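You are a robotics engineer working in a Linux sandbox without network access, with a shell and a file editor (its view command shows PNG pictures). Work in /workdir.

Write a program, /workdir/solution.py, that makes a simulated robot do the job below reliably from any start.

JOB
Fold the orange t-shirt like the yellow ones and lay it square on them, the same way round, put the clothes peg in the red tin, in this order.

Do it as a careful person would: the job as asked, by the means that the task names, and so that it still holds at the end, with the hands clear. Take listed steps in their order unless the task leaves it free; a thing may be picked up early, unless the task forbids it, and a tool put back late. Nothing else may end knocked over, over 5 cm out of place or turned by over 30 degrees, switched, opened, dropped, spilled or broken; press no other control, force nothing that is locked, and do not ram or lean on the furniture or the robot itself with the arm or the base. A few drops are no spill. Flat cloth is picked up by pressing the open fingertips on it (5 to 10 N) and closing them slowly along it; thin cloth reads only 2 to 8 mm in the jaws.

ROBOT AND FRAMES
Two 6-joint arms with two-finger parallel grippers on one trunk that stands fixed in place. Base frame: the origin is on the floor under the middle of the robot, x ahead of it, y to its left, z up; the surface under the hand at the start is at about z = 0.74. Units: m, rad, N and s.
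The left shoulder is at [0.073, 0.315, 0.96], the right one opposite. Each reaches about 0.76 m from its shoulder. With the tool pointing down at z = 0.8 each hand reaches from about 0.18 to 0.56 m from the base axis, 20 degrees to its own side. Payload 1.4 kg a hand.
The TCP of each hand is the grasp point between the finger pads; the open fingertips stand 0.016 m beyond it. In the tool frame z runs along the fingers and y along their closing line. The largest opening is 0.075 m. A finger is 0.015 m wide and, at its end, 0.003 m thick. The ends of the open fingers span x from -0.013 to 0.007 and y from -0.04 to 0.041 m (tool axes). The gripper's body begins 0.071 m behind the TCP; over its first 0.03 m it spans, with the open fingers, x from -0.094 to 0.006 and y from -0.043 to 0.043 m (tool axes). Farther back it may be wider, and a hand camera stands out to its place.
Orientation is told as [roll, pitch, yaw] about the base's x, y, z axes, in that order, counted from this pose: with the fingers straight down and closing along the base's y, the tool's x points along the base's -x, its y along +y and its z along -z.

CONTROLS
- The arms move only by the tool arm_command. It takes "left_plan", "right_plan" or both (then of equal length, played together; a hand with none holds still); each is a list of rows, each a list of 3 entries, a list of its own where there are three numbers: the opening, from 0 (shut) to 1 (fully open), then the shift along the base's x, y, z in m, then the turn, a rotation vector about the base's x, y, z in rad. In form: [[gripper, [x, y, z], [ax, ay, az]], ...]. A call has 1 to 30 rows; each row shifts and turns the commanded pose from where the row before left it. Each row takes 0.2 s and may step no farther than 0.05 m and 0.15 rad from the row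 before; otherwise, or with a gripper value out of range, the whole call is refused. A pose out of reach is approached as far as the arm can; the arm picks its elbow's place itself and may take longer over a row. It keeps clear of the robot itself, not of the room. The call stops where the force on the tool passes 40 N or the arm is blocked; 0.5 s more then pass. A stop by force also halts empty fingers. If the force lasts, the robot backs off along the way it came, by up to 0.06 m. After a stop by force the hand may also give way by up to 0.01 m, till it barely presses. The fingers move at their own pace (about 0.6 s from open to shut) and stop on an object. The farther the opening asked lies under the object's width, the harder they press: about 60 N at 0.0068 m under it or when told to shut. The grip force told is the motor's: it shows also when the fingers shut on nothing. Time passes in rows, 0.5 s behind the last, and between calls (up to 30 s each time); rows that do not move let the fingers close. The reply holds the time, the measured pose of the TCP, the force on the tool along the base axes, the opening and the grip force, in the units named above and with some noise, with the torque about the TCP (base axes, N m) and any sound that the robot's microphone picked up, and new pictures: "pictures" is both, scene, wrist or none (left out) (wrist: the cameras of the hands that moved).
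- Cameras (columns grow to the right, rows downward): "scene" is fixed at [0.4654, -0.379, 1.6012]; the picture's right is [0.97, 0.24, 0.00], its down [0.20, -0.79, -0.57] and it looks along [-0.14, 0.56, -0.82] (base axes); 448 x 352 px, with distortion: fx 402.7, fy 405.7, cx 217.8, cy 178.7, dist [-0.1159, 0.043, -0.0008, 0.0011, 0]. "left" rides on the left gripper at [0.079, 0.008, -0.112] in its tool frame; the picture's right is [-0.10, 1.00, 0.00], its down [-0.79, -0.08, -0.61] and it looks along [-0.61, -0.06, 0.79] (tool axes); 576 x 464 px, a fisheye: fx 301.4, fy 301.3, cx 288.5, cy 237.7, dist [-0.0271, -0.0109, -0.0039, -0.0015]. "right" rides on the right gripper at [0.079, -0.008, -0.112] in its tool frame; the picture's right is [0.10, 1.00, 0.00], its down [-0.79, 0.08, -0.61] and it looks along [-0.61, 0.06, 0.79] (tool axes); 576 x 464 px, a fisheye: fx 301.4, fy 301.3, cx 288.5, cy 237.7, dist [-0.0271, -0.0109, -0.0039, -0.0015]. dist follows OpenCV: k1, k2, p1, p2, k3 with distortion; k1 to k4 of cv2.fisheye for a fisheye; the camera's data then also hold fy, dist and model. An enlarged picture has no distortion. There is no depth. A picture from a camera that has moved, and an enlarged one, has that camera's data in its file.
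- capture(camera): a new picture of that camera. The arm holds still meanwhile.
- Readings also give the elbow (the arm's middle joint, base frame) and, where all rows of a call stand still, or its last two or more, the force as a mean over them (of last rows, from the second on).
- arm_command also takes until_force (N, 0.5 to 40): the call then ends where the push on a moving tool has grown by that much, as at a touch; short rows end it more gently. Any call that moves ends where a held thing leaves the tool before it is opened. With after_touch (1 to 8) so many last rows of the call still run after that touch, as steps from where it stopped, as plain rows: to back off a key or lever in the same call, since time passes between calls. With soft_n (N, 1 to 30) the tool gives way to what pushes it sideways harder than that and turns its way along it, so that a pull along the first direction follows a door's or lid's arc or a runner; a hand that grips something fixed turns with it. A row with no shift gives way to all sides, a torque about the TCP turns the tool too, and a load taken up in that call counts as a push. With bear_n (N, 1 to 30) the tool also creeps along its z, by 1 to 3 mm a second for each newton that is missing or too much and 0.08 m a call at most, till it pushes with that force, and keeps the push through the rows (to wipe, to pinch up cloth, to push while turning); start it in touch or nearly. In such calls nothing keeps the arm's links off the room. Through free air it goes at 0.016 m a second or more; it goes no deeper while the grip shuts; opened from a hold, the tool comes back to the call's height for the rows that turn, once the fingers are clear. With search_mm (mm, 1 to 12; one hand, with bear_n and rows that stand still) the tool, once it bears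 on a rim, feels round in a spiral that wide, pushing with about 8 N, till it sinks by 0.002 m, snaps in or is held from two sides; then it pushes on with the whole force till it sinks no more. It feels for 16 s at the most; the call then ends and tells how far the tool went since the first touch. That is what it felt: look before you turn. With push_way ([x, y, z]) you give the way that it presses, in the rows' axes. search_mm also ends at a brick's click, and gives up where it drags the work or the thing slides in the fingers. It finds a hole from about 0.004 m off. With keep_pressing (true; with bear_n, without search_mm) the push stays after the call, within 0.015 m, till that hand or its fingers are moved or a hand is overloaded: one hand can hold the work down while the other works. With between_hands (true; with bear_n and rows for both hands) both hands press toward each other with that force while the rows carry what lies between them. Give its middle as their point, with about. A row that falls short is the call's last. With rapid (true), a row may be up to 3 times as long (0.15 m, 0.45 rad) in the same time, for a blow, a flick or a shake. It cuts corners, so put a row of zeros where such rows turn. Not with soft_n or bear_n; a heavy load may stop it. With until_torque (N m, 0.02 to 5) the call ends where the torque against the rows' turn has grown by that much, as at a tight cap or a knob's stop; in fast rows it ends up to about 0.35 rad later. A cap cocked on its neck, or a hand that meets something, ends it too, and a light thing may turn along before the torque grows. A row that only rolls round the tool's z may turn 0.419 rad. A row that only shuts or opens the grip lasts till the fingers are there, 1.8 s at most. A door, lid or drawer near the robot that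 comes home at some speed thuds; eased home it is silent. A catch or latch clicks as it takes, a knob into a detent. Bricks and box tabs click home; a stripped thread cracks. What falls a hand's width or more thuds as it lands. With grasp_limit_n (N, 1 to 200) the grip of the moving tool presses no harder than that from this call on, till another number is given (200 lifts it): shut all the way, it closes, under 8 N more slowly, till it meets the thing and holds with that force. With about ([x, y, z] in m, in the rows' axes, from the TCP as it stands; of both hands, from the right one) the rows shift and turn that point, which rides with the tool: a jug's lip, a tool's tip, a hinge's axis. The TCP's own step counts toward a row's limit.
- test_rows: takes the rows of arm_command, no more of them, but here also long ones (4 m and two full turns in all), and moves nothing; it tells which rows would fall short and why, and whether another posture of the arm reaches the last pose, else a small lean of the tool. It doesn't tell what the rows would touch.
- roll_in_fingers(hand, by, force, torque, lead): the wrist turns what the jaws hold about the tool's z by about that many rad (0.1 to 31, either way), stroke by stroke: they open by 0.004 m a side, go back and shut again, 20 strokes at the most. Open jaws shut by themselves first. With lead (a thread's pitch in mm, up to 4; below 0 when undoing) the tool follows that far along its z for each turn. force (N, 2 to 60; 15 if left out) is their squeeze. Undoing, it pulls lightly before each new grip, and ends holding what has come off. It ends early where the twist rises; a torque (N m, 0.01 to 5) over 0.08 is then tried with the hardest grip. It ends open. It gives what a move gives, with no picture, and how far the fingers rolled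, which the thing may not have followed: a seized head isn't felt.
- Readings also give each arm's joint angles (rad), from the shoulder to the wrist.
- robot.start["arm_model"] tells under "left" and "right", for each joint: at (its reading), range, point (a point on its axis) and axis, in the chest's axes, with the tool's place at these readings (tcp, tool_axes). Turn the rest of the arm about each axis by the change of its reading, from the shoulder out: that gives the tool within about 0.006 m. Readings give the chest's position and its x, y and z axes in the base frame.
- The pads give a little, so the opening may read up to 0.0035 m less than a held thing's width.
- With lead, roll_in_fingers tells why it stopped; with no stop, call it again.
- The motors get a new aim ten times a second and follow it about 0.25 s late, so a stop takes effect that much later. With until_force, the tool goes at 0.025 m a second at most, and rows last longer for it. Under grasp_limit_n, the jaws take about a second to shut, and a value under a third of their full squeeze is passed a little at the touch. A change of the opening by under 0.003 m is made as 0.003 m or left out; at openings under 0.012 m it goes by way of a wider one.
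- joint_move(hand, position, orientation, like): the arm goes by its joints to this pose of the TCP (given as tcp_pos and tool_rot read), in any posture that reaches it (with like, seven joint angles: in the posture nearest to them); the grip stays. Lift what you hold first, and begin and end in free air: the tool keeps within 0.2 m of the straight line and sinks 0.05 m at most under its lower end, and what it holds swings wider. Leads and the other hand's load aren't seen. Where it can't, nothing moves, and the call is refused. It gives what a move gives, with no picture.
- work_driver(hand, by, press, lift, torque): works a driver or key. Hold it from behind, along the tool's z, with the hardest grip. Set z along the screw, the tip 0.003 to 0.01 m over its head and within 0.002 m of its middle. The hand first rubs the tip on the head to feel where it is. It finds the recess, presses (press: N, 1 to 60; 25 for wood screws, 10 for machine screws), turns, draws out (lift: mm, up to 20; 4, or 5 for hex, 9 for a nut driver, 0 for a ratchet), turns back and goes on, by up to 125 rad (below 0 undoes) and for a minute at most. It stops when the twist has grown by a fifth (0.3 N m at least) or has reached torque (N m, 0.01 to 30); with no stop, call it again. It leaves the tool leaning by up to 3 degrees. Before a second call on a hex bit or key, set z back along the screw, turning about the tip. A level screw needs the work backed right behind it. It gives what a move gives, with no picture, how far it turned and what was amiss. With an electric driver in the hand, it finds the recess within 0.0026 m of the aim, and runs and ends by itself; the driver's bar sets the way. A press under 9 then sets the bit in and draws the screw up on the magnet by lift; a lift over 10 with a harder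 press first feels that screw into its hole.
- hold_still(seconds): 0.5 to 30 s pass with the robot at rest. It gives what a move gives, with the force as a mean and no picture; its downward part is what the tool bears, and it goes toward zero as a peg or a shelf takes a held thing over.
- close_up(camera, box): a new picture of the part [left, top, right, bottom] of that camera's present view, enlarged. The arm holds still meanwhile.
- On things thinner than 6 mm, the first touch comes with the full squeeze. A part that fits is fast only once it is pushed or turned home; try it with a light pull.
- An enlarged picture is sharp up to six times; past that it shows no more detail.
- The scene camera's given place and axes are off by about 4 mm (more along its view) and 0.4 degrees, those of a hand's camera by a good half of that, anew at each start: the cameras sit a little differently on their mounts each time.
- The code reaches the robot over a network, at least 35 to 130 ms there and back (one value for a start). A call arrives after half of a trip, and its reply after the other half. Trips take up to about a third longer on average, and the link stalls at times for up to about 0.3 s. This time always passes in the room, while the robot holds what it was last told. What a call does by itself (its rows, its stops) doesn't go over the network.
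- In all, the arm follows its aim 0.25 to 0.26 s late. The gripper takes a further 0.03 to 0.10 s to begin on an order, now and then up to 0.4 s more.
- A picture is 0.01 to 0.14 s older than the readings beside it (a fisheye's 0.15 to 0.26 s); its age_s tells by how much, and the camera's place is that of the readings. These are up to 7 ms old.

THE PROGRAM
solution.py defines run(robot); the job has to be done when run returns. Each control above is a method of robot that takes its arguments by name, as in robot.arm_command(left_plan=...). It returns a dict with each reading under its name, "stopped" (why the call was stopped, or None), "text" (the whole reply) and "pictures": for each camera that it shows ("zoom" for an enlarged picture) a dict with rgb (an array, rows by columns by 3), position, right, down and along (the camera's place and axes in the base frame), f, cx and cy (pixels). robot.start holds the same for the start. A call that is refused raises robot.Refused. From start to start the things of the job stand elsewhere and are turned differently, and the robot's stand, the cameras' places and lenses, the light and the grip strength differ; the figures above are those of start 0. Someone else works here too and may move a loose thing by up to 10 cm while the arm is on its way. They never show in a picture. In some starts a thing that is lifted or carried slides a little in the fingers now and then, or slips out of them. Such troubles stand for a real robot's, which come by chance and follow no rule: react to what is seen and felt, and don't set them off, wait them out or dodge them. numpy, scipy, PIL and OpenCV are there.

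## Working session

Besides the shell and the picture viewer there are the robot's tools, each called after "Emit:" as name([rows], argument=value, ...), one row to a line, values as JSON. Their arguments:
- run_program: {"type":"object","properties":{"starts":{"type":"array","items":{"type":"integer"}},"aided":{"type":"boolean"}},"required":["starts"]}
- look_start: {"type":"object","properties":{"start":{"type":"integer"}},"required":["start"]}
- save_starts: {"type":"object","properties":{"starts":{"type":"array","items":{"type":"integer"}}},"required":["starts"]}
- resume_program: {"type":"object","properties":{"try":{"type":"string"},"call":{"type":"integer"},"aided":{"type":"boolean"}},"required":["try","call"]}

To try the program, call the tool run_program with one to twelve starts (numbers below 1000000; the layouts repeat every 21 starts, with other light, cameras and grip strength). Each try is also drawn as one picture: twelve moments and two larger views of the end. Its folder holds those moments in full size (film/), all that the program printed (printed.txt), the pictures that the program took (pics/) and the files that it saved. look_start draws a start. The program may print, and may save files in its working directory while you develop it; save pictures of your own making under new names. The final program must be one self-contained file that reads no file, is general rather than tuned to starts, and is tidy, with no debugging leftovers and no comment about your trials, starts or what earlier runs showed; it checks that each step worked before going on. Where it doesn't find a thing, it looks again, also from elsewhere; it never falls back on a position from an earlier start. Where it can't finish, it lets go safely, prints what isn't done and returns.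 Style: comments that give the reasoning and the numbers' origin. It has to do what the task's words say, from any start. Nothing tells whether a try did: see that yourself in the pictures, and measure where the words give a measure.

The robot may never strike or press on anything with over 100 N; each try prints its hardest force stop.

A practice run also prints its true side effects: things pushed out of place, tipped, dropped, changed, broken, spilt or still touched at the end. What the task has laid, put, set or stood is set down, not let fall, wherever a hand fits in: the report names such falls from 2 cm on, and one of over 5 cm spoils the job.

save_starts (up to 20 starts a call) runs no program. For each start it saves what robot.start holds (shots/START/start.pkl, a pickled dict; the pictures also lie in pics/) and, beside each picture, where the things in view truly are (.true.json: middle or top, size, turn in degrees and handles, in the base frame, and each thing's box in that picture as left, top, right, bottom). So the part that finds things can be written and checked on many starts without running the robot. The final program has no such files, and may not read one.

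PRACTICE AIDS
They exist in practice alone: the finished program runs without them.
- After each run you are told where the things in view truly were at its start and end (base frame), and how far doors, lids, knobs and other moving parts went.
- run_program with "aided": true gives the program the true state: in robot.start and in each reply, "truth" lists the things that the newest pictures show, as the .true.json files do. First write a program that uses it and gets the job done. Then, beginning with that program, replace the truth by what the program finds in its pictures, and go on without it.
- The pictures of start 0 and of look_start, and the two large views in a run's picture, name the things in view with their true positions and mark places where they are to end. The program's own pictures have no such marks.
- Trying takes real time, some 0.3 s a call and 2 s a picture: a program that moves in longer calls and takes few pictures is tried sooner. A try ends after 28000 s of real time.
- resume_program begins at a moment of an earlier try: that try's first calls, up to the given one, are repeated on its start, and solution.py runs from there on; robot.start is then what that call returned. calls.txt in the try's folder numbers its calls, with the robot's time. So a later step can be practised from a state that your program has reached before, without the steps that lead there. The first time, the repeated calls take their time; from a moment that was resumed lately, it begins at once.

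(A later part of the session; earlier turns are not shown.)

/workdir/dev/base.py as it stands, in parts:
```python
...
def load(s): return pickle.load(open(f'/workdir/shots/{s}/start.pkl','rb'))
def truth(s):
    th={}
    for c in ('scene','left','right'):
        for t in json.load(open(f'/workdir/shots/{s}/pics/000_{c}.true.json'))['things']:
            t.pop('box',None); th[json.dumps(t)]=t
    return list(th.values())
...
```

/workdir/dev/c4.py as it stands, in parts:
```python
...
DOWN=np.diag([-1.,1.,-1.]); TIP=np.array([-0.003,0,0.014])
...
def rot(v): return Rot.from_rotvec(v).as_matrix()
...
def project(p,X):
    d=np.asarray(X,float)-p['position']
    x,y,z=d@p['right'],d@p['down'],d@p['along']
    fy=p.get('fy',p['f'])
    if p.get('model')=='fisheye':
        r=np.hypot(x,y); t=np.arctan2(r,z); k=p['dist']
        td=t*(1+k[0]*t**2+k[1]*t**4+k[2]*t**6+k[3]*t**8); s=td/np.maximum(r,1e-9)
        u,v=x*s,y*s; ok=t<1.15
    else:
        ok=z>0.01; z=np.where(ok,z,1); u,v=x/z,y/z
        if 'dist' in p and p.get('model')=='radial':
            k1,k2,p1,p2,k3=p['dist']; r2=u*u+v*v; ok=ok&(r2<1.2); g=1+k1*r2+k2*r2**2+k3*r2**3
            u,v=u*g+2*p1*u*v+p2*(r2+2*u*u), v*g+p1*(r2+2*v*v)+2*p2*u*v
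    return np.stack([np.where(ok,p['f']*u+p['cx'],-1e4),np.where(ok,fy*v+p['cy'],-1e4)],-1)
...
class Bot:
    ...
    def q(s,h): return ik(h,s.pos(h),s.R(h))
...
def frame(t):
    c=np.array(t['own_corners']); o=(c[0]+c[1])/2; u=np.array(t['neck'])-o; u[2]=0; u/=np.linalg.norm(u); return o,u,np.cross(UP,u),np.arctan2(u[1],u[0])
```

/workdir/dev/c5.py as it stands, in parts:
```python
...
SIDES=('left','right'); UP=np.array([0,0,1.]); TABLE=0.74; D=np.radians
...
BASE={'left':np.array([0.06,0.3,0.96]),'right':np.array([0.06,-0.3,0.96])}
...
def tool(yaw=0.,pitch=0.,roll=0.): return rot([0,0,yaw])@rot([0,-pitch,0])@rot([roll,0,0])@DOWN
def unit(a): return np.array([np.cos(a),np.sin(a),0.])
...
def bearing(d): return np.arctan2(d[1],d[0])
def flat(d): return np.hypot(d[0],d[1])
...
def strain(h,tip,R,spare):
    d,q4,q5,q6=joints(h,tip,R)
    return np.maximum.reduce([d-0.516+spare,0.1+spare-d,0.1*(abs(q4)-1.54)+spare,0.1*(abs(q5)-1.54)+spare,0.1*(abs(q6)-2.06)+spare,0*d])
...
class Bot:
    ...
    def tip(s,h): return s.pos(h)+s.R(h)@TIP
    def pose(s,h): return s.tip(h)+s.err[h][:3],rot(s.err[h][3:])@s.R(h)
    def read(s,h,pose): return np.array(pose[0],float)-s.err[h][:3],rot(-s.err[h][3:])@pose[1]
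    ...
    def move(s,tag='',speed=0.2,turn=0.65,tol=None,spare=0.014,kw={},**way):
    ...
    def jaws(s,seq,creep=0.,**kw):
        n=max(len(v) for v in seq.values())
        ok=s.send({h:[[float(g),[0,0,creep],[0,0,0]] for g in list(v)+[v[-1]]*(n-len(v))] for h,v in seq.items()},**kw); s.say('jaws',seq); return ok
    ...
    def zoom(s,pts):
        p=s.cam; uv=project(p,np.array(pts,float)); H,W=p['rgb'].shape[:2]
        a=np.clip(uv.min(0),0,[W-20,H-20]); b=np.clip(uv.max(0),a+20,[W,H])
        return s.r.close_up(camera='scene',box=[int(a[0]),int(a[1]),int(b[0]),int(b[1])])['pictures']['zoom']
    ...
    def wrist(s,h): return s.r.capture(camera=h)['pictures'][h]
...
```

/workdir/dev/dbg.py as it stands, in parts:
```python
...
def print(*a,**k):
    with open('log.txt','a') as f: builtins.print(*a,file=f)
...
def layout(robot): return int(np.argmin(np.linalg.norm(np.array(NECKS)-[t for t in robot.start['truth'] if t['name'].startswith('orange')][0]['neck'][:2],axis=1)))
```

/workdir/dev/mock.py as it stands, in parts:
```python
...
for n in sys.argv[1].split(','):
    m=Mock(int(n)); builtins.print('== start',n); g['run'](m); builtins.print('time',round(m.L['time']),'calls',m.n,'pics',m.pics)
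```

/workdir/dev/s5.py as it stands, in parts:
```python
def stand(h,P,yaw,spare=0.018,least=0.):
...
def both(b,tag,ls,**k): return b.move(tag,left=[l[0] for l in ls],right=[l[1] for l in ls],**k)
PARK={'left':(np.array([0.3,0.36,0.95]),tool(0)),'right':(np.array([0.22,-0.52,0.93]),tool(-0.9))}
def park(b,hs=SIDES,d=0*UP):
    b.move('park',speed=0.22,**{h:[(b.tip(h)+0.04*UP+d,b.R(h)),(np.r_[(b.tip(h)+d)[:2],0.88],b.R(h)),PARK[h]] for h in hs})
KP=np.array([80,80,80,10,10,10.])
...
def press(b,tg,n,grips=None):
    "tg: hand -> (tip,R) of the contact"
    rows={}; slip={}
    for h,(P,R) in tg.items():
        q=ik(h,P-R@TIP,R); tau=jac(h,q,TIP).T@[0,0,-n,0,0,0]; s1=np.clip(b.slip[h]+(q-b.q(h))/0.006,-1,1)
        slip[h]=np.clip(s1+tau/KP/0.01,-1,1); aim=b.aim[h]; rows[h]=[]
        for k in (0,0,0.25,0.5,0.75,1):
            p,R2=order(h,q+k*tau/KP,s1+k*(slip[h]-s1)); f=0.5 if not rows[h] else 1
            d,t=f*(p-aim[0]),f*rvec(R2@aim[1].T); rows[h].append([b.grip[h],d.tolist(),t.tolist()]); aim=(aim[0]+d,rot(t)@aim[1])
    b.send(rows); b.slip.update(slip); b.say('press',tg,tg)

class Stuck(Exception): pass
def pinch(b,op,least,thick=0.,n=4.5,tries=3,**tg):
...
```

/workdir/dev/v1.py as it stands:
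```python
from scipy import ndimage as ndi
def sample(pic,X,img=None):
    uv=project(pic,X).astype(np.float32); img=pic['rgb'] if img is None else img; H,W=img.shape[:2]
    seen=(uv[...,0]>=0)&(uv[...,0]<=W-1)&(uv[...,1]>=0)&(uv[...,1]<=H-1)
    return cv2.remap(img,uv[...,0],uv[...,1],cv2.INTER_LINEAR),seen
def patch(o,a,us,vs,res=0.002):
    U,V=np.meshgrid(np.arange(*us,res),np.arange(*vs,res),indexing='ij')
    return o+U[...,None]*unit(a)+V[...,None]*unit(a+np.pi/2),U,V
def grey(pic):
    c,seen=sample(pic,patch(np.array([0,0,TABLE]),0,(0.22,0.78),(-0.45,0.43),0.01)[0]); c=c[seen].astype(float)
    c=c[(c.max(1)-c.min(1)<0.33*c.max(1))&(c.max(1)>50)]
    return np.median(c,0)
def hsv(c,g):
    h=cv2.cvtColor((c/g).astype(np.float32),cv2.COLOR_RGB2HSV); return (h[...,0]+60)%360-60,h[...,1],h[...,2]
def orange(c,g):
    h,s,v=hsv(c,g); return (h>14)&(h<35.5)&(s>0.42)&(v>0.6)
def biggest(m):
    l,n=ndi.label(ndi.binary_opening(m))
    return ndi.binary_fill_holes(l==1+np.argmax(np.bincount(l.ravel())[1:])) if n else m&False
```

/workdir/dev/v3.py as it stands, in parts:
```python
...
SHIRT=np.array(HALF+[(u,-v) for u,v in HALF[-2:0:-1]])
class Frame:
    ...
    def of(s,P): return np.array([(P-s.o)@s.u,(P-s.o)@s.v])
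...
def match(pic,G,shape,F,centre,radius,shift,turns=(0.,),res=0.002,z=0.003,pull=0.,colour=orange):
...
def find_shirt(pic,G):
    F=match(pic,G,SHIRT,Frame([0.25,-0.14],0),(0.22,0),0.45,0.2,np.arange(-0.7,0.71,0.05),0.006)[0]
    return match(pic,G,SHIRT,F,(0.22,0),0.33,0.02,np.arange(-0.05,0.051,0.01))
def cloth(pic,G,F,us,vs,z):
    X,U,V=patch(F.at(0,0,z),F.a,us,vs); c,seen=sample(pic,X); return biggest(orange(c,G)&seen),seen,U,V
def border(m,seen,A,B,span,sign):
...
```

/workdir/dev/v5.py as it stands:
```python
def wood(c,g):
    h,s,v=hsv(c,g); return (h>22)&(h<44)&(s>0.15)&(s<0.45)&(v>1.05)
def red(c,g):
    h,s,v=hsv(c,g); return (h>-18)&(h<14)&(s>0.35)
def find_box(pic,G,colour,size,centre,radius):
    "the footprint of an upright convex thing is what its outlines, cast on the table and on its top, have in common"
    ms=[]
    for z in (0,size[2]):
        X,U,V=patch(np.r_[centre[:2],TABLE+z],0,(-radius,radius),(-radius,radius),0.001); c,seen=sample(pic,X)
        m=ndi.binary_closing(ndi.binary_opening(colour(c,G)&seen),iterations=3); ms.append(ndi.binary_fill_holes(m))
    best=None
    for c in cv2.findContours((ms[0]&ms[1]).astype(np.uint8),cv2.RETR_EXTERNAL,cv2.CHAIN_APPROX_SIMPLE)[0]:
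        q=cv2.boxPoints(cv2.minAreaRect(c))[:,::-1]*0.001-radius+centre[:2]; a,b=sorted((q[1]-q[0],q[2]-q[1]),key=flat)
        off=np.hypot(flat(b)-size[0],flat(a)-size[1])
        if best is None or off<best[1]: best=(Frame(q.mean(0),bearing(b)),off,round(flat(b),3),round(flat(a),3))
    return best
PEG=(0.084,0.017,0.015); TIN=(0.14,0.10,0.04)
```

View /workdir/dev/o.png

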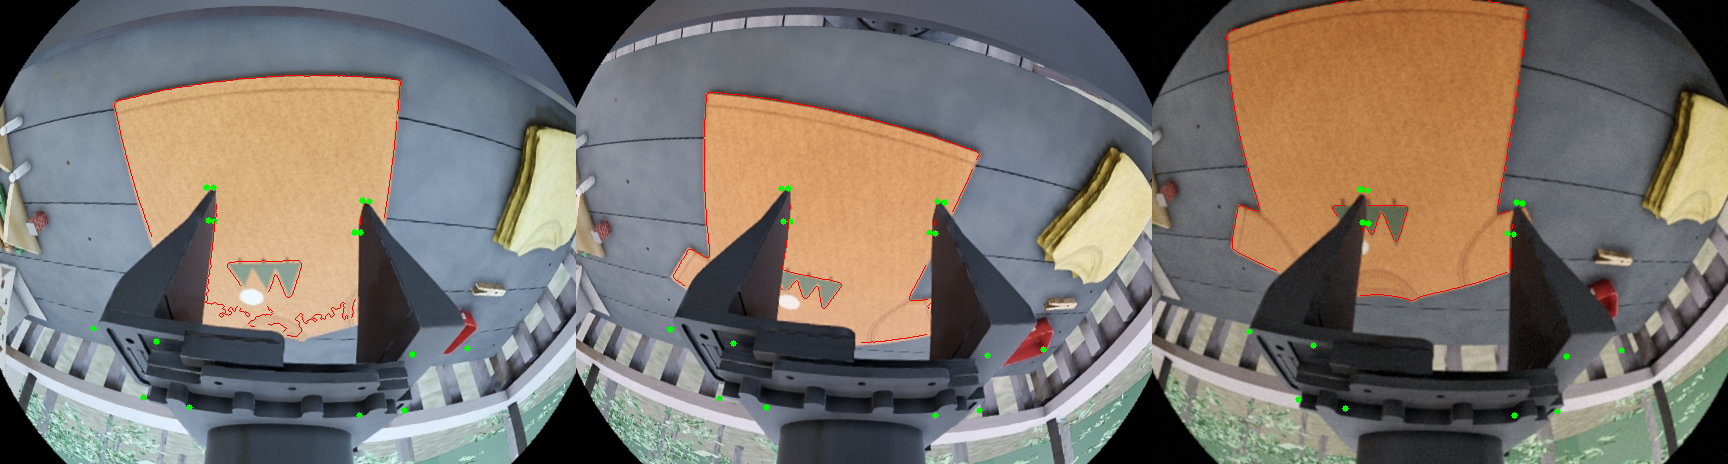

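```bash
cd /workdir/dev; cat > v6.py <<'EOF'
from scipy.optimize import least_squares
def yellow(c,g):
    h,s,v=hsv(c,g); m=(h>37)&(h<75)&(s>0.16)&(v>0.9); top=np.percentile(v[biggest(m)],70) if biggest(m).sum()>50 else 9
    return ndi.binary_opening(m&(v>0.8*top),iterations=2)
def pale_orange(c,g):
    h,s,v=hsv(c,g); return (h>14)&(h<38)&(s>0.27)&(v>0.6)
def mirror(half): return np.array(half+[(u,-v) for u,v in half[-2:0:-1]])
PILE=mirror([(-0.108,0),(-0.108,0.075),(-0.096,0.087),(0.085,0.087),(0.097,0.075),(0.108,0.054),(0.098,0.03),(0.098,0)])
def rays(p):
    r,k=np.indices(p['rgb'].shape[:2]); x,y=(k-p['cx'])/p['f'],(r-p['cy'])/p.get('fy',p['f']); td=np.maximum(np.hypot(x,y),1e-9); t=td
    for _ in range(6): t=td/(1+sum(k*t**(2*i+2) for i,k in enumerate(p['dist'])))
    return np.stack([x*np.sin(t)/td,y*np.sin(t)/td,np.cos(t)],-1)@np.array([p['right'],p['down'],p['along']])
def rim(pic,G,colour,tip,R,width):
    d=rays(pic); c=(pic['position']-tip)@R; e=d@R; q=c+e*((0.011-c[0])/np.minimum(e[...,0],-1e-3))[...,None]
    rgb=cv2.GaussianBlur(pic['rgb'],(0,0),0.8)
    hidden=(q[...,2]<0.008)&(abs(q[...,1])<width/2+0.012-0.4*q[...,2])|(q[...,2]<-0.05)|(rgb.max(2)<12)
    m=ndi.binary_fill_holes(biggest(colour(rgb,G)&~hidden)|hidden&(q[...,2]<0.008))
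    return d,m&~ndi.binary_erosion(m,border_value=1)&~ndi.binary_dilation(hidden,iterations=6)&(d[...,2]<-0.25)
def edge_distance(P,poly):
    a=poly; e=np.roll(poly,-1,0)-a; d=P[:,None]-a; t=np.clip((d*e).sum(2)/(e*e).sum(1),0,1)
    return np.linalg.norm(d-t[...,None]*e,axis=2).min(1)
def register(pic,G,colour,F,poly,z,tip,R,width):
    d,m=rim(pic,G,colour,tip,R,width); d=d[m][::3]; c=pic['position']-tip
    if len(d)<40: return np.zeros(6),9,len(d)
    def miss(x):
        R=rot(x[3:]); o=tip+x[:3]+R@c; e=d@R.T; t=(TABLE+z-o[2])/np.minimum(e[:,2],-0.05); return edge_distance(F.of(o+t[:,None]*e).T,poly)*np.sqrt(abs(e[:,2]))/t/0.005
    def res(x,k): return np.r_[np.sqrt(k*k*np.log1p((miss(x)/k)**2)*30/len(d)),x/[0.01,0.01,0.005,0.05,0.05,0.05]]
    x=np.zeros(6)
    for k in (15,5,1.5): x=least_squares(res,x,args=(k,),x_scale=[0.01]*3+[0.05]*3,max_nfev=30).x
    return x,np.median(miss(x)),len(d)
def contour(m,U,V):
    c=max(cv2.findContours(m.astype(np.uint8),cv2.RETR_EXTERNAL,cv2.CHAIN_APPROX_NONE)[0],key=len); j,i=cv2.approxPolyDP(c,0.8,True)[:,0].T
    return np.c_[U[i,j],V[i,j]]
def find_pile(pic,G,T=None):
    if T is None: T=match(pic,G,PILE,Frame([0.32,0.3],0),(0,0),0.3,0.16,np.arange(-0.6,0.61,0.1),0.006,z=0.04,colour=yellow)[0]
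    return match(pic,G,PILE,T,(0,0),0.17,0.02,np.arange(-0.1,0.101,0.01),z=0.04,colour=yellow)
EOF
cat > an23.py <<'EOF'
from base import load,truth,save
from c4 import *
import time
for f in ('v1','v3','v6'): exec(open(f+'.py').read())
for n in range(23):
    s=load(n); o,u,v,_=frame([t for t in truth(n) if t['name'].startswith('orange')][0]); t0=time.time()
    R=Rot.from_euler('xyz',s['right_tool_rot']).as_matrix()@DOWN
    p=s['pictures']['right']; x,m,N=register(p,grey(p),pale_orange,Frame(o,_),SHIRT,0.002,np.array(s['right_tcp_pos'])+R@TIP,R,0.075)
    print(n,(x[:3]*1000).round(),np.degrees(x[3:]).round(1),round(m,2),N,round(time.time()-t0,1),end=' || ' if n%2==0 else '\n')
EOF
python3 an23.py
```

```text
0 [-2. -6. -0.] [-1.9  1.6 -3. ] 0.17 174 0.1 || 1 [ 4. -7. -1.] [-2.5  0.3  1.1] 0.16 149 0.1
2 [ 5. -5. -2.] [-2.  -0.3  1.6] 0.26 196 0.1 || 3 [-1. -6. -1.] [-1.   1.3  1.4] 0.19 214 0.1
4 [-1.  4.  0.] [ 0.7 -1.7  1.3] 0.13 156 0.1 || 5 [ 0. -7. -1.] [-1.7  3.8  3.8] 0.17 208 0.1
6 [ 2. -4. -0.] [-1.4  0.   0. ] 0.22 200 0.1 || 7 [ 2. -6. -1.] [-1.3  0.6  2.6] 0.18 185 0.1
8 [ 3. -3. -1.] [-1.4 -1.4 -2. ] 0.22 226 0.1 || 9 [-2.  5. -2.] [ 0.8 -2.5 -0.6] 0.22 191 0.1
10 [7. 2. 0.] [ 1.  -3.2  3.5] 0.26 204 0.1 || 11 [-0.  0.  0.] [ 0.6 -1.1  5.2] 0.17 177 0.1
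12 [4. 6. 1.] [ 1.8 -3.4  0.6] 0.19 160 0.1 || 13 [ 4. -4. -2.] [-1.6 -0.3  0.2] 0.15 143 0.1
14 [ 0. -1.  2.] [-1.7  0.6  1. ] 0.2 218 0.1 || 15 [-1.  2.  1.] [-0.5 -1.5 -1. ] 0.21 206 0.1
16 [0. 2. 2.] [-0.3 -2.4  1. ] 0.16 170 0.1 || 17 [ 2. -3. -1.] [ 0.3  0.  -2.8] 0.2 189 0.1
18 [ 1. -8. -5.] [-2.2 -0.9  0.6] 0.19 216 0.1 || 19 [  5. -12.  -2.] [-2.1  0.2  1.3] 0.19 159 0.1
20 [  5. -23.  -6.] [-3.7  0.9 -0.4] 0.18 187 0.1 || 21 [-4. -2.  2.] [-1.   2.4 -2.7] 0.17 206 0.1
22 [ 0. -6.  1.] [-2.5  0.2  0.9] 0.17 151 0.1 || 
```

```bash
cd /workdir/dev; python3 - <<'EOF'
s5=open('s5.py').read()
head=s5[:s5.index('class Stuck')]
head=head.replace("""PARK={'left':(np.array([0.3,0.36,0.95]),tool(0))""","""PARK={'left':(np.array([0.2,0.55,1.0]),tool(1.0))""")
head=head.replace("""    b.move('park',speed=0.22,**{h:[(b.tip(h)+0.04*UP+d,b.R(h)),(np.r_[(b.tip(h)+d)[:2],0.88],b.R(h)),PARK[h]] for h in hs})""",
"""    now={h:b.pose(h) for h in hs}; via={'left':(np.array([0.33,0.3,1.0]),tool(0)),'right':(np.array([0.36,-0.3,0.93]),tool(0))}
    b.move('park',speed=0.22,**{h:[(P+0.04*UP+d,R),(np.r_[(P+d)[:2],max(0.9,P[2]+0.05)],R),via[h],PARK[h]] for h,(P,R) in now.items()})""")
head=head.replace("""    rows={}; slip={}
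""","""    rows={}; slip={}; tg={h:b.read(h,p) for h,p in tg.items()}
""")
open('s6a.py','w').write(head)
EOF
cat > s6.py <<'EOF'
class Stuck(Exception): pass
def sight(b,hs,colour,F,poly,z,tag=''):
    for h in hs:
        pic=b.wrist(h); x,miss,n=register(pic,grey(pic),colour,F,poly,z,b.tip(h),b.R(h),b.last[h+'_width'])
        print('SIGHT',tag,h,(x[:3]*1000).round(1).tolist(),np.degrees(x[3:]).round(1).tolist(),round(miss,2),n); keep(tag,h,pic,F,poly,z,b.last,x)
        if miss<0.7: b.err[h]=x
def pinch(b,op,least,thick=0.,n=4.5,tries=3,**tg):
    todo=list(tg)
    for h in tg: b.grip[h]=op
    for k in range(tries):
        b.move('above',speed=0.15,**{h:[(tg[h][0]+(0.04+thick)*UP,tg[h][1])]*2+[(tg[h][0]+(0.02+thick)*UP,tg[h][1])] for h in todo})
        press(b,{h:(tg[h][0]+(0.004+thick/2)*UP,tg[h][1]) for h in todo},n+1.5*k)
        if not b.jaws({h:list(np.arange(op-0.05,0.15,-0.05))+[0,0,0] for h in todo},creep=-0.0001):
            b.jaws({h:[0,0,0] for h in todo})
        b.move('up',speed=0.1,**{h:(tg[h][0]+0.02*UP,tg[h][1]) for h in todo})
        todo=[h for h in todo if b.last[h+'_width']<least]
        if not todo or k==tries-1: break
        print('MISS',todo); b.jaws({h:[op] for h in todo})
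    if min(b.last[h+'_width'] for h in tg)<0.001: raise Stuck('pinch')
def opA(b,F,V):
    B=BASE['right']; ph,ps=(0.03,V['v0']),(0.4,V['v0']); Ph,Ps=F.at(*ph),F.at(*ps); a=F.a; d=0; op=V['opa']
    while flat(Ps-d*F.u-B)>0.62 and (Ph-d*F.u)[0]>0.23: d+=0.005
    b.grip={h:op for h in SIDES}; out=np.interp(Ph[0],[0.2,0.3],[-0.6,-0.15])
    b.move('clear',speed=0.24,left=[(np.array([0.3,0.25,0.95]),tool(0)),(F.at(0.09,0.06,0.15),tool(a,-0.1))],right=[(np.array([0.38,-0.2,0.93]),tool(0,0.3)),(np.array([0.5,-0.32,0.87]),tool(0,0.6))])
    sight(b,['left'],pale_orange,F,SHIRT,0.002,'hem')
    pinch(b,op,0.0028,left=(Ph,tool(a,out)))
    b.move('pull',speed=0.1,left=(Ph-d*F.u+0.02*UP,tool(a-0.3,min(out,-0.4),-0.5)))
    if d: F=match(b.near(F.at(0.3-d,0.05),0.22),b.G['scene'],SHIRT,Frame(F.o-d*F.u,a),np.array((0.36,0.05)),0.22,0.05,np.arange(-0.2,0.21,0.02))[0]; print('pulled',round(d,3),F)
    Ps=F.at(*ps); Rr=stand('right',Ps,(bearing(Ps-B)+F.a)/2,least=0.4)
    b.move('hover',right=(Ps+0.14*UP,Rr)); sight(b,['right'],pale_orange,F,SHIRT,0.002,'shoulder')
    pinch(b,op,0.0028,right=(Ps,Rr))
    P0=b.pose('left')[0]; d=b.pose('right')[0]-P0; a0=bearing(d); L=np.linalg.norm(d); print('L0',L.round(3)); M0=P0+d/2; M0[2]=TABLE; L=max(L,0.365)+V['taut']
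    S=Frame([0.30,0.085],D(-18)); al=S.a
    def line(M,ang,dz=0.,out=0.,roll=0.):
        e=unit(ang)*np.sqrt(L*L-dz*dz)/2+dz/2*UP
        return (M-e,tool(ang,out,roll)),(M+e,tool(ang+0.25,0.55))
    M1=S.at(L/2-0.02,0.02); hr=V['hr']
    both(b,'lift',[line(M0+0.08*UP+[0,0.01,0],a0-0.05,0,min(out,-0.4),-0.4)]+[line(M0+(M1-M0)*k+(0.1+0.25*k)*UP,a0+(al-a0)*k,0.05*k,-0.4*(1-k),-0.4*(1-k)) for k in (0.25,0.5,0.75,1)],speed=0.15)
    def at(v,z,dz=0.,roll=0.): return line(S.at(L/2,v,z),al,dz,0,roll)
    both(b,'lay1',[at(-0.04,0.31,0.03),at(-0.125,0.235,0.01,-0.3),at(-0.2,hr+0.005,0,-0.45)],speed=0.1)
    both(b,'lay2',[at(-0.17,hr,0,-0.35),at(-0.08,0.09,0,-0.1),at(-0.02,0.03),at(0,0.018)],speed=0.1)
    b.jaws({h:[0.35] for h in SIDES}); park(b,d=0.015*S.v)
    return Frame(S.at(-0.03,-0.08),al)
def measure(b,F):
    pic=b.zoom([F.at(i,j) for i in(-0.04,0.5) for j in(-0.15,0.15)]); m,seen,U,W=cloth(pic,b.G['scene'],F,(-0.06,0.52),(-0.2,0.2),0.006)
    near=border(m,seen,U,W,(0.03,0.4),-1); far=border(m,seen,U,W,(0.03,0.4),1); hem=border(m.T,seen.T,W.T,U.T,(near(0)+0.02,far(0)-0.02),-1)
    print('STRIP right',near([0,0.42]).round(3),'left',far([0,0.42]).round(3),'width',(far-near)([0,0.42]).round(3),'hem',hem([-0.09,0.09]).round(3),'end',U[m].max().round(3))
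    mid=(near+far)/2; S=Frame(F.at(hem(mid(0)),mid(0)),F.a+np.arctan(mid[1]))
    return S,(far-near)(0.22),np.array([S.of(F.at(*p)) for p in contour(m,U,W)])
def hand_points(width):
    s=np.arange(0,0.09,0.012)
    fingers=[(x,sg*(width/2+0.004+0.4*t),-t) for t in s for x in (0.01,-0.01-0.65*t) for sg in (1,-1)]
    body=[(x,y,z) for x in (0.01,-0.04,-0.092) for y in (-0.05,0.05) for z in (-0.085,-0.115,-0.17)]
    lens=[(0.082+x,y,-0.126+z) for x in (-0.017,0.017) for y in (-0.025,0.025) for z in (-0.022,0.008)]
    return np.array(fingers+body+lens)
PLATE=(Frame((0,0),0),0.164,0.436,0.118)
def clash(P,R,pts,boxes):
    X=P[...,None,:]+pts@np.swapaxes(R,-1,-2); worst=-1
    for F,hu,hv,top in boxes:
        u,v=F.of(X); worst=np.maximum(worst,np.minimum(np.minimum(hu-abs(u),hv-abs(v)),TABLE+top-X[...,2]).max(-1))
    return worst
def hand(h,Q,u,v,z,tilt,roll=0.):
    sg=1 if h=='left' else -1; P=Q.at(u,sg*v,z)
    tw,ro,ti=[D(x).ravel() for x in np.meshgrid(np.arange(-10,71,2.),np.arange(-20,31,2.5),np.arange(0,1 if sg>0 else 31,2.))]
    R=rot((D(roll)+ro)[:,None]*Q.v)@rot((Q.a-sg*(np.pi/2-tw))[:,None]*UP)@rot((D(tilt)+ti)[:,None]*[0,-1,0])@DOWN
    i=np.argmin(tw**2+0.4*ro**2+0.6*ti**2+1e3*strain(h,P,R,0.016)+100*np.maximum(0,0.02+clash(P,R,hand_points(0),[PLATE])))
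    return P,R[i]
def pair(Q,u,v,z,tl,tr,roll=0.): return hand('left',Q,u,v,z,tl,roll),hand('right',Q,u,v,z,tr,roll)
TOP=0.042
def look_pile(b,T=None):
    pic=b.zoom([np.array([x,y,0.76]) for x in (0.12,0.54) for y in (0.1,0.58)]) if T is None else b.near(T.at(0,0,TOP),0.2)
    T,a,m=find_pile(pic,b.G['scene'],T); print('PILE',T,round(a,4),round(m,4)); return T
def opB(b,F,w,poly,T,V):
    pv=max(0.054,w/2-0.036); uf=V['uf']; op=V['op']; b.grip={h:0.3 for h in SIDES}; hv=pv+0.004
    b.move('dry',speed=0.24,left=[(np.array([0.3,0.42,1.0]),tool(-0.3)),hand('left',T,0.02,0.07,TOP+0.16,25),hand('left',T,0,0.07,TOP+0.12,30)],right=[(np.array([0.36,-0.2,0.95]),tool(0.5)),hand('right',T,0.02,0.16,TOP+0.16,45),hand('right',T,0,0.085,TOP+0.12,45)])
    sight(b,SIDES,yellow,T,PILE,TOP-0.002,'pile'); there=dict(b.err)
    both(b,'go',[pair(T,0.03,0.08,TOP+0.2,35,45),pair(F,uf,0.1,0.2,38,40),pair(F,uf,0.1,0.13,38,40)],speed=0.22)
    sight(b,SIDES,pale_orange,F,poly,0.006,'strip')
    l,r=pair(F,uf,pv,0,38,40); pinch(b,op,0.005,thick=0.005,tries=1,left=l,right=r)
    both(b,'lift',[pair(F,uf,hv,0.1,44,45),pair(F,uf-0.02,hv,0.29,50,50)],speed=0.1)
    b.err=there; end=V['end']; zr,tl=V['zr']
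    both(b,'carry',[pair(T,0.14,hv,0.29,50,52),pair(T,0.14,hv,TOP+0.225,50,52)],speed=0.15); b.near(T.at(0.1,0,0.16),0.17)
    print('hang',[(T.of(np.array(p)).round(3).tolist(),round(p[2]-TABLE,3)) for t in things(b.r,'orange') for p in t['own_corners']+[t['neck']]])
    both(b,'lay',[pair(T,0.13,hv,TOP+0.2,50,52),pair(T,0.08,hv,TOP+0.175,50,52),pair(T,0,hv,TOP+0.11,45,52),pair(T,end+0.02,hv,TOP+0.065,28,52,5),pair(T,end,hv,TOP+zr,tl,52,5)],speed=0.08); b.near(T.at(0,0,0.05),0.17)
    b.jaws({h:[0.3,0.4] for h in SIDES})
    both(b,'off',[pair(T,end-0.005,hv+0.01,TOP+0.08,tl,52,5),pair(T,end+0.01,hv+0.03,TOP+0.16,tl,52,5)],speed=0.1)
    b.move('away',speed=0.22,right=[(np.array([0.34,-0.1,0.95]),tool(0.8)),PARK['right']],left=[(np.array([0.3,0.42,1.0]),tool(-0.4)),PARK['left']])
    pic=b.near(T.at(0,0,0.045),0.17); Q,sz=outline(pic,b.G['scene'],T,z=0.01+TOP); print('FINAL',T.of(Q.o).round(3),round(np.degrees(Q.a-T.a)),sz.round(3))
def grid(*axes): return [a.ravel() for a in np.meshgrid(*axes,indexing='ij')]
def across(yaw,roll,pitch): return rot(yaw[:,None]*UP)@rot(roll[:,None]*[1,0,0])@rot(pitch[:,None]*[0,-1,0])@DOWN
def rail(y): return Frame((0.4,max(0.44,y)+0.2),0),1,0.2,0.15
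def walls(B): return [(Frame(B.at(s*TIN[0]/2,0),B.a),0.003,TIN[1]/2,TIN[2]) for s in (1,-1)]+[(Frame(B.at(0,s*TIN[1]/2),B.a),TIN[0]/2,0.003,TIN[2]) for s in (1,-1)]
def peg_grasp(G,B,T):
    off,flip,roll,pitch=grid(D(np.arange(-18,19,6)),[0,np.pi],D(np.arange(-40,41,4)),D(np.arange(0,31,5)))
    R=across(G.a+flip+off,roll,pitch); P=G.at(0,0,0.003); boxes=[rail(P[1]+0.06),(T,0.125,0.105,0.08),(B,TIN[0]/2,TIN[1]/2,TIN[2])]
    cost=3*off**2+1.5*roll**2+0.5*(pitch-D(15))**2+0.2*(R[:,1,0]>0)+1e3*np.maximum(strain('left',P,R,0.018),strain('left',P+0.07*UP,R,0.018))+30*np.maximum(0,0.015+clash(P,R,hand_points(0.045),boxes))
    i=cost.argmin(); print('grasp',np.degrees([off[i],roll[i],pitch[i]]).round(),round(cost[i],2)); return P,R[i],pitch[i]
def peg_place(B,pitch):
    off,flip,roll,u,v=grid(D(np.arange(-36,37,12)),[0,np.pi],D(np.arange(-68,69,4)),[-0.012,0,0.012],np.arange(-0.02,0.021,0.01))
    R=across(B.a+flip+off,roll,0*roll+pitch); P=B.at(u[:,None],v[:,None],0.012+0.012*abs(np.sin(roll))[:,None])
    ends=np.array([(x,y,0) for x in (-0.045,0.045) for y in (-0.01,0.01)])@tool(0,pitch)
    hit=clash(P,R,np.r_[hand_points(0.03),ends],walls(B)+[rail(B.o[1]+0.09)])
    cost=0.3*off**2+0.2*roll**2+1e3*np.maximum(strain('left',P,R,0.016),strain('left',P+0.08*UP,R,0.016))+60*np.maximum(0,0.015+hit)
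    i=cost.argmin(); print('place',np.degrees([off[i],roll[i]]).round(),u[i],round(v[i],2),'gap',round(-hit[i],3),round(cost[i],2)); return P[i],R[i]
def opP(b,T):
    pic=b.zoom([np.array([x,y,0.75]) for x in (0.38,0.82) for y in (0.06,0.5)]); c=np.array([0.58,0.28])
    G,*r=find_box(pic,b.G['scene'],wood,PEG,c,0.24); B,*r2=find_box(pic,b.G['scene'],red,TIN,c,0.28); print('PEG',G,r,'TIN',B,r2)
    P,R,pitch=peg_grasp(G,B,T); b.grip['left']=0.6; b.err['left']=np.zeros(6)
    b.move('topeg',left=[(np.array([0.4,0.36,1.0]),tool(0,0.2)),(np.r_[P[0]-0.03,P[1],0.95],R),(P+0.07*UP,R)])
    pic=b.wrist('left'); G2,*r=find_box(pic,grey(pic),wood,PEG,G.o,0.15); print('PEG wrist',G2,r)
    if r[0]<0.02: G=G2
    P,R,pitch=peg_grasp(G,B,T)
    b.move('over',speed=0.1,left=[(P+0.05*UP,R),(P+0.025*UP,R)]); press(b,{'left':(P,R)},1.5)
    b.jaws({'left':[0,0,0]},grasp_limit_n=25)
    b.move('up',speed=0.1,left=(P+0.08*UP,R))
    P,R=peg_place(B,pitch); b.move('totin',speed=0.12,left=(P+0.08*UP,R))
    pic=b.wrist('left'); B2,*r=find_box(pic,grey(pic),red,TIN,B.o,0.2); print('TIN wrist',B2,r)
    if r[0]<0.02: B=B2
    P,R=peg_place(B,pitch); b.move('in',speed=0.07,left=[(P+0.05*UP,R),(P,R)]); b.near(B.o,0.1)
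    b.jaws({'left':[0.42]}); b.move('out',speed=0.1,left=[(P-0.025*R[:,2],R),(P-0.025*R[:,2]+0.09*UP,R),(np.array([0.45,0.3,0.97]),R)]); b.near(B.o,0.1)
EOF
cat > e17.py <<'EOF'
import pickle
KEPT=[]
def keep(tag,h,pic,F,poly,z,last,x):
    KEPT.append(dict(tag=tag,h=h,pic=pic,F=(F.o,F.a),poly=poly,z=z,last={k:v for k,v in last.items() if k not in ('pictures','truth')},x=x)); pickle.dump(KEPT,open('kept.pkl','wb'))
def run(robot):
    b=Bot(robot); lay=layout(robot); k=lay; b.G={c:grey(p) for c,p in robot.start['pictures'].items()}
    V=dict(v0=0.09,opa=0.55,taut=0.008,hr=0.165,op=0.9,uf=0.219,end=-0.076,zr=[(0.045,18),(0.03,8)][k%2]); print(V)
    t=max([t for t in robot.start['truth'] if t['name'].startswith('folded')],key=lambda t:t['centre'][2]); TT=Frame(t['centre'],D(t['yaw']+90)); print('true pile',TT)
    try:
        F=opA(b,find_shirt(b.cam,b.G['scene'])[0],V); F,w,poly=measure(b,F)
        print('corners',[F.of(np.array(p)).round(3).tolist() for t in things(robot,'orange') for p in t['own_corners']+[t['neck']]])
        T=look_pile(b); opB(b,F,w,poly,T,V)
        print('TRUE corners',[TT.of(np.array(p)).round(3).tolist() for t in things(robot,'orange') for p in t['own_corners']+[t['neck']]+t['corners']])
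        opP(b,T)
    except Stuck as e: print('STUCK',e)
EOF
cat > mk1.py <<'EOF'
def match(pic,G,shape,F,*a,_m=match,**k): return _m(pic,G,shape,F,*a,**k) if a[0][0] in (0.22,0) else (F,0,0)
def outline(pic,G,F,r=0,z=0): return F,np.array([0.225,0.185])
def measure(b,F): return F,0.18,None
def things(r,n): return []
def sight(*a): pass
def _tr(n): return [t for t in M.start['truth'] if t['name'].startswith(n)][0]
def look_pile(b,T=None):
    t=max([t for t in M.start['truth'] if t['name'].startswith('folded')],key=lambda t:t['centre'][2]); return Frame(t['centre'],D(t['yaw']+90))
def find_box(pic,G,colour,size,c,r): t=_tr('clothes' if size==PEG else 'peg tin'); return Frame(t.get('centre',t.get('top')),D(t['yaw'])),0
EOF
sed -i "s/m=Mock(int(n)); builtins/m=g['M']=Mock(int(n)); builtins/" mock.py
./mk.sh c5.py dbg.py v1.py v3.py v6.py v5.py s6a.py s6.py e17.py; python3 mock.py 4 mk1.py 2>&1 | cut -c1-130 | grep -v "above\|jaws\|press"
```

```text
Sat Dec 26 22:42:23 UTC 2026
== start 4
{'v0': 0.09, 'opa': 0.55, 'taut': 0.008, 'hr': 0.165, 'op': 0.9, 'uf': 0.219, 'end': -0.076, 'zr': (0.045, 18)}
true pile F(0.336,0.309,2.0)
  3.6 clear l [333, -63, 887] r=[-3, 5, 10] Fz=0 w=41.2 e=[-1, 0, -3] [0, 0, 0] 
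  3.6 clear r [497, -321, 865] r=[0, -34, 0] Fz=0 w=41.2 e=[-3, -1, -5] [0, 1, 0] 
 11.0 up l [269, -44, 760] r=[0, 17, 10] Fz=0 w=3.0 e=[0, 0, 0] [0, 0, 0] 
 12.6 pull l [229, -51, 760] r=[-29, 23, -7] Fz=0 w=3.0 e=[0, 0, 0] [0, 0, 0] 
pulled 0.04 F(0.216,-0.145,10.3)
 15.0 hover r [596, 15, 882] r=[1, -38, 20] Fz=0 w=41.2 e=[2, 0, 2] [0, 0, 0] 
      TIGHT {'arms': 15} [[0.23, -0.04, 0.77], [0.58, 0.01, 0.77]]
 22.6 up r [593, 14, 760] r=[0, -35, 20] Fz=0 w=3.0 e=[0, -1, 0] [0, 0, 0] 
L0 0.37
 26.4 lift l [289, 110, 1065] r=[-7, -17, -17] Fz=0 w=3.0 e=[0, 0, 0] [0, 0, 0] 
 26.4 lift r [646, -7, 1115] r=[43, -61, -37] Fz=0 w=3.0 e=[1, -1, 0] [0, 0, 0] 
 30.6 lay1 l [238, -105, 910] r=[-26, 0, -18] Fz=0 w=3.0 e=[0, 0, 0] [0, 0, 0] 
 30.6 lay1 r [597, -221, 910] r=[0, -32, -4] Fz=0 w=3.0 e=[0, 1, 0] [0, 0, 0] 
 34.2 lay2 l [300, 85, 758] r=[0, 0, -18] Fz=0 w=3.0 e=[0, 0, 0] [0, 0, 0] 
 34.2 lay2 r [659, -31, 758] r=[8, -42, -8] Fz=0 w=3.0 e=[0, 0, 0] [0, 0, 0] 
 40.8 park l [199, 551, 1000] r=[1, -5, 57] Fz=0 w=26.2 e=[-1, 1, 0] [0, 0, 0] 
 40.8 park r [222, -521, 930] r=[0, -1, -52] Fz=0 w=26.2 e=[2, -1, 0] [0, -1, 0] 
corners []
 46.8 dry l [334, 378, 902] r=[-9, -29, -78] Fz=0 w=22.5 e=[0, 0, 0] [0, 0, 0] 
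 46.8 dry r [338, 225, 902] r=[0, -45, 92] Fz=0 w=22.5 e=[-1, 1, 0] [0, 0, 0] 
 50.4 go l [485, 45, 870] r=[0, -38, -107] Fz=0 w=22.5 e=[-1, -1, 0] [0, 0, 0] 
 50.4 go r [424, -144, 870] r=[0, -40, 72] Fz=0 w=22.5 e=[-1, 0, 0] [0, 0, 0] 
      TIGHT {'arms': 5} [[0.48, 0.01, 0.77], [0.43, -0.11, 0.77]]
      TIGHT {'arms': 5} [[0.47, 0.02, 0.74], [0.42, -0.12, 0.74]]
      TIGHT {'arms': 16} [[0.47, 0.02, 0.74], [0.42, -0.12, 0.74]]
      TIGHT {'arms': 5} [[0.48, 0.01, 0.77], [0.43, -0.11, 0.77]]
 59.2 up l [472, 3, 760] r=[0, -38, -108] Fz=0 w=3.0 e=[1, 1, 0] [0, 0, 0] 
 59.2 up r [438, -101, 760] r=[0, -40, 72] Fz=0 w=3.0 e=[0, 0, 0] [0, 0, 0] 
      TIGHT {'arms': 8} [[0.46, 0.02, 1.04], [0.41, -0.11, 1.04]]
 62.8 lift l [454, 12, 1030] r=[12, -50, -115] Fz=0 w=3.0 e=[0, 0, 0] [0, 0, 0] 
 62.8 lift r [418, -99, 1030] r=[0, -50, 72] Fz=0 w=3.0 e=[0, 0, 0] [0, 0, 0] 
 66.2 carry l [474, 372, 1007] r=[24, -52, -90] Fz=0 w=3.0 e=[0, 0, 0] [0, 0, 0] 
 66.2 carry r [478, 257, 1010] r=[-36, -64, 117] Fz=0 w=3.0 e=[0, 1, 3] [0, 0, 0] 
hang []
      TIGHT {'arms': 17} [[0.26, 0.37, 0.84], [0.26, 0.24, 0.83]]
 70.8 lay l [258, 364, 827] r=[-8, -18, -85] Fz=0 w=3.0 e=[0, 0, 0] [0, 0, 0] 
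 70.8 lay r [262, 248, 826] r=[8, -52, 86] Fz=0 w=3.0 e=[0, 0, -1] [0, 0, 0] 
      TIGHT {'arms': 19} [[0.26, 0.37, 0.84], [0.26, 0.24, 0.83]]
 73.8 off l [267, 395, 942] r=[-2, -18, -80] Fz=0 w=30.0 e=[0, 0, 0] [0, 0, 0] 
 73.8 off r [273, 218, 941] r=[8, -52, 86] Fz=0 w=30.0 e=[0, 0, -1] [0, 0, 0] 
 79.6 away r [220, -521, 929] r=[0, 0, -52] Fz=0 w=30.0 e=[0, -1, -1] [0, 0, 0] 
 79.6 away l [200, 551, 1000] r=[1, -5, 57] Fz=0 w=30.0 e=[0, 1, 0] [0, 0, 0] 
FINAL [0. 0.] 0 [0.225 0.185]
TRUE corners []
PEG F(0.515,0.396,-73.0) [0] TIN F(0.668,0.339,-112.0) [0]
grasp [-6.  4. 30.] 0.22
 85.8 topeg l [515, 394, 813] r=[4, -30, 99] Fz=0 w=45.0 e=[0, -2, 0] [0, 0, 0] 
PEG wrist F(0.515,0.396,-73.0) [0]
grasp [-6.  4. 30.] 0.22
 87.0 over l [516, 394, 768] r=[4, -30, 99] Fz=0 w=45.0 e=[1, -2, 0] [0, 0, 0] 
 91.8 up l [515, 395, 823] r=[5, -29, 99] Fz=0 w=3.0 e=[0, -1, 0] [0, 0, 0] 
place [  0. -24.] -0.012 0.02 gap 0.007 0.5
 94.0 totin l [690, 345, 837] r=[-27, -27, 81] Fz=0 w=3.0 e=[-1, 2, 0] [0, 0, 0] 
TIN wrist F(0.668,0.339,-112.0) [0]
place [  0. -24.] -0.012 0.02 gap 0.007 0.5
 96.0 in l [691, 344, 757] r=[-27, -27, 81] Fz=0 w=3.0 e=[0, 1, 0] [0, 0, 0] 
101.4 out l [450, 300, 970] r=[-27, -27, 81] Fz=0 w=31.5 e=[0, 0, 0] [0, 0, 0] 
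time 101 calls 46 pics 9
```

```bash
cd /workdir/dev; python3 mock.py 0,1,2,3,5,6,7,8,9,10,11,12,13,14,15,16,17,18,19,20 mk1.py 2>&1 | awk '/== start/{printf "\n%s ",$3; g=0} /TIGHT/{t=$0; sub(/\[\[.*/,"",t); gsub(/ |TIGHT|\x27/,"",t); pend=t; next} /unre|Error|Trace/{printf "%s;",$0} /^grasp/{if(!g)printf "%s;",$0; g=1} /^place/{if(g==1)printf "%s;",$0; g=2} {if(pend!=""){ if(!(pend ~ /^\{arms:([4-9]|1[0-9])\}$/) && !(pend ~ /^\{[a-z_]*:1[0-9]\}$/)) printf "%s@%s;",pend,$2; pend=""}}' | sed 's/  */ /g'
```

```text
0 grasp [ 0. 0. 10.] 0.0;place [ 12. -16.] -0.012 0.01 gap 0.009 0.39;
1 grasp [-6. 4. 25.] 0.26;place [12. 24.] 0.012 0.02 gap 0.005 0.64;
2 {left:5,right:8}@lay;{left:5,right:8}@jaws;{left:2,right:4}@off;grasp [ 0. 0. 30.] 0.03;place [-12. 36.] 0.0 0.02 gap 0.003 0.82; unreachable left [0.568 0.356 0.826] 0.001; unreachable left [0.576 0.348 0.827] 0.012; unreachable left [0.583 0.34 0.828] 0.022; unreachable left [0.591 0.331 0.828] 0.033; unreachable left [0.599 0.323 0.829] 0.043; unreachable left [0.606 0.315 0.83 ] 0.054; unreachable left [0.614 0.307 0.83 ] 0.064; unreachable left [0.621 0.299 0.831] 0.075; unreachable left [0.629 0.291 0.832] 0.086; unreachable left [0.637 0.283 0.832] 0.098; unreachable left [0.644 0.275 0.833] 0.093; unreachable left [0.652 0.266 0.834] 0.076; unreachable left [0.66 0.258 0.834] 0.059; unreachable left [0.667 0.25 0.835] 0.041; unreachable left [0.675 0.242 0.836] 0.022; unreachable left [0.682 0.234 0.836] 0.005;
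3 {left:5,right:13}@lay;{left:5,right:13}@jaws;{left:0,right:16}@off;grasp [0. 8. 5.] 0.34;place [-12. 12.] 0.0 0.01 gap 0.011 0.27;
5 {left:16,right:4,arms:19}@lay;{left:16,right:4,arms:19}@jaws;{left:13,right:0,arms:18}@off;grasp [ 0. 0. 15.] 0.0;place [ 0. 24.] 0.012 0.02 gap 0.009 0.42;
6 grasp [ 0. 8. 15.] 0.25;place [ 0. -24.] -0.012 0.02 gap 0.009 0.42;
7 grasp [6. 8. 0.] 0.52;place [ 0. 52.] -0.012 -0.02 gap 0.003 0.89; unreachable left [0.572 0.323 0.827] 0.012; unreachable left [0.58 0.321 0.828] 0.024; unreachable left [0.588 0.319 0.829] 0.038; unreachable left [0.596 0.318 0.83 ] 0.052; unreachable left [0.604 0.316 0.831] 0.067; unreachable left [0.612 0.314 0.831] 0.083; unreachable left [0.62 0.312 0.832] 0.089; unreachable left [0.628 0.31 0.833] 0.074; unreachable left [0.636 0.308 0.834] 0.06; unreachable left [0.644 0.306 0.834] 0.047; unreachable left [0.651 0.305 0.835] 0.035; unreachable left [0.659 0.303 0.836] 0.023; unreachable left [0.667 0.301 0.837] 0.012; unreachable left [0.675 0.299 0.838] 0.005;
8 grasp [ 0. 0. 10.] 0.0;place [-12. -28.] -0.012 0.02 gap 0.008 0.48;
9 {left:19,right:16}@lay;{left:19,right:16}@jaws;{left:14,right:18}@off;grasp [ 0. -4. 25.] 0.04;place [-12. 16.] 0.0 0.01 gap 0.011 0.28;
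10 {right:8}@lay;{right:8}@jaws;{left:18,right:4}@off;grasp [ 0. 4. 15.] 0.01;place [-12. -12.] 0.0 0.01 gap 0.009 0.36;
11 {arms:-5}@hover;{right:5}@lay;{right:5}@jaws;grasp [ 0. 0. 15.] 0.0;place [ 12. -32.] -0.012 0.02 gap 0.006 0.59;
12 {left:7,right:9,arms:19}@lay;{left:7,right:9}@jaws;{left:4,right:5}@off;grasp [ 6. 16. 25.] 0.17;place [-12. 16.] 0.0 0.01 gap 0.011 0.28;
13 grasp [6. 4. 5.] 0.31;place [ 36. -32.] 0.0 0.0 gap 0.002 0.94;
14 {left:-8,right:15}@lay;{left:-8,right:15}@jaws;{left:-2,right:12}@off;grasp [0. 4. 5.] 0.02;place [-12. -32.] 0.0 0.02 gap 0.006 0.64;
15 {left:18,right:4}@lay;{left:18,right:4}@jaws;{left:14,right:11}@off;grasp [ 0. 0. 15.] 0.0;place [ 12. -32.] 0.0 0.02 gap 0.006 0.59;
16 {right:5}@lay;{right:5}@jaws;{right:1,arms:15}@off;grasp [ 0. -4. 15.] 0.06;place [-12. 8.] 0.0 0.0 gap 0.011 0.23;
17 {right:19,arms:19}@lay;{right:19,arms:19}@jaws;grasp [ 0. 4. 15.] 0.01;place [-12. -52.] 0.012 -0.02 gap 0.003 0.89;
18 {left:9,right:10}@lay;{left:9,right:10}@jaws;{left:6,right:19}@off;grasp [ 0. 0. 10.] 0.2;place [ 0. -32.] 0.0 0.02 gap 0.004 0.71;
19 {arms:3}@hover;grasp [ 0. 0. 15.] 0.0;place [ 0. -28.] -0.012 0.02 gap 0.006 0.57;
20 {arms:-2}@above;{left:5,right:17}@lay;{left:5,right:17}@jaws;{left:8}@off;grasp [6. 4. 5.] 0.21;place [ 12. -20.] 0.012 0.02 gap 0.006 0.57;
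```

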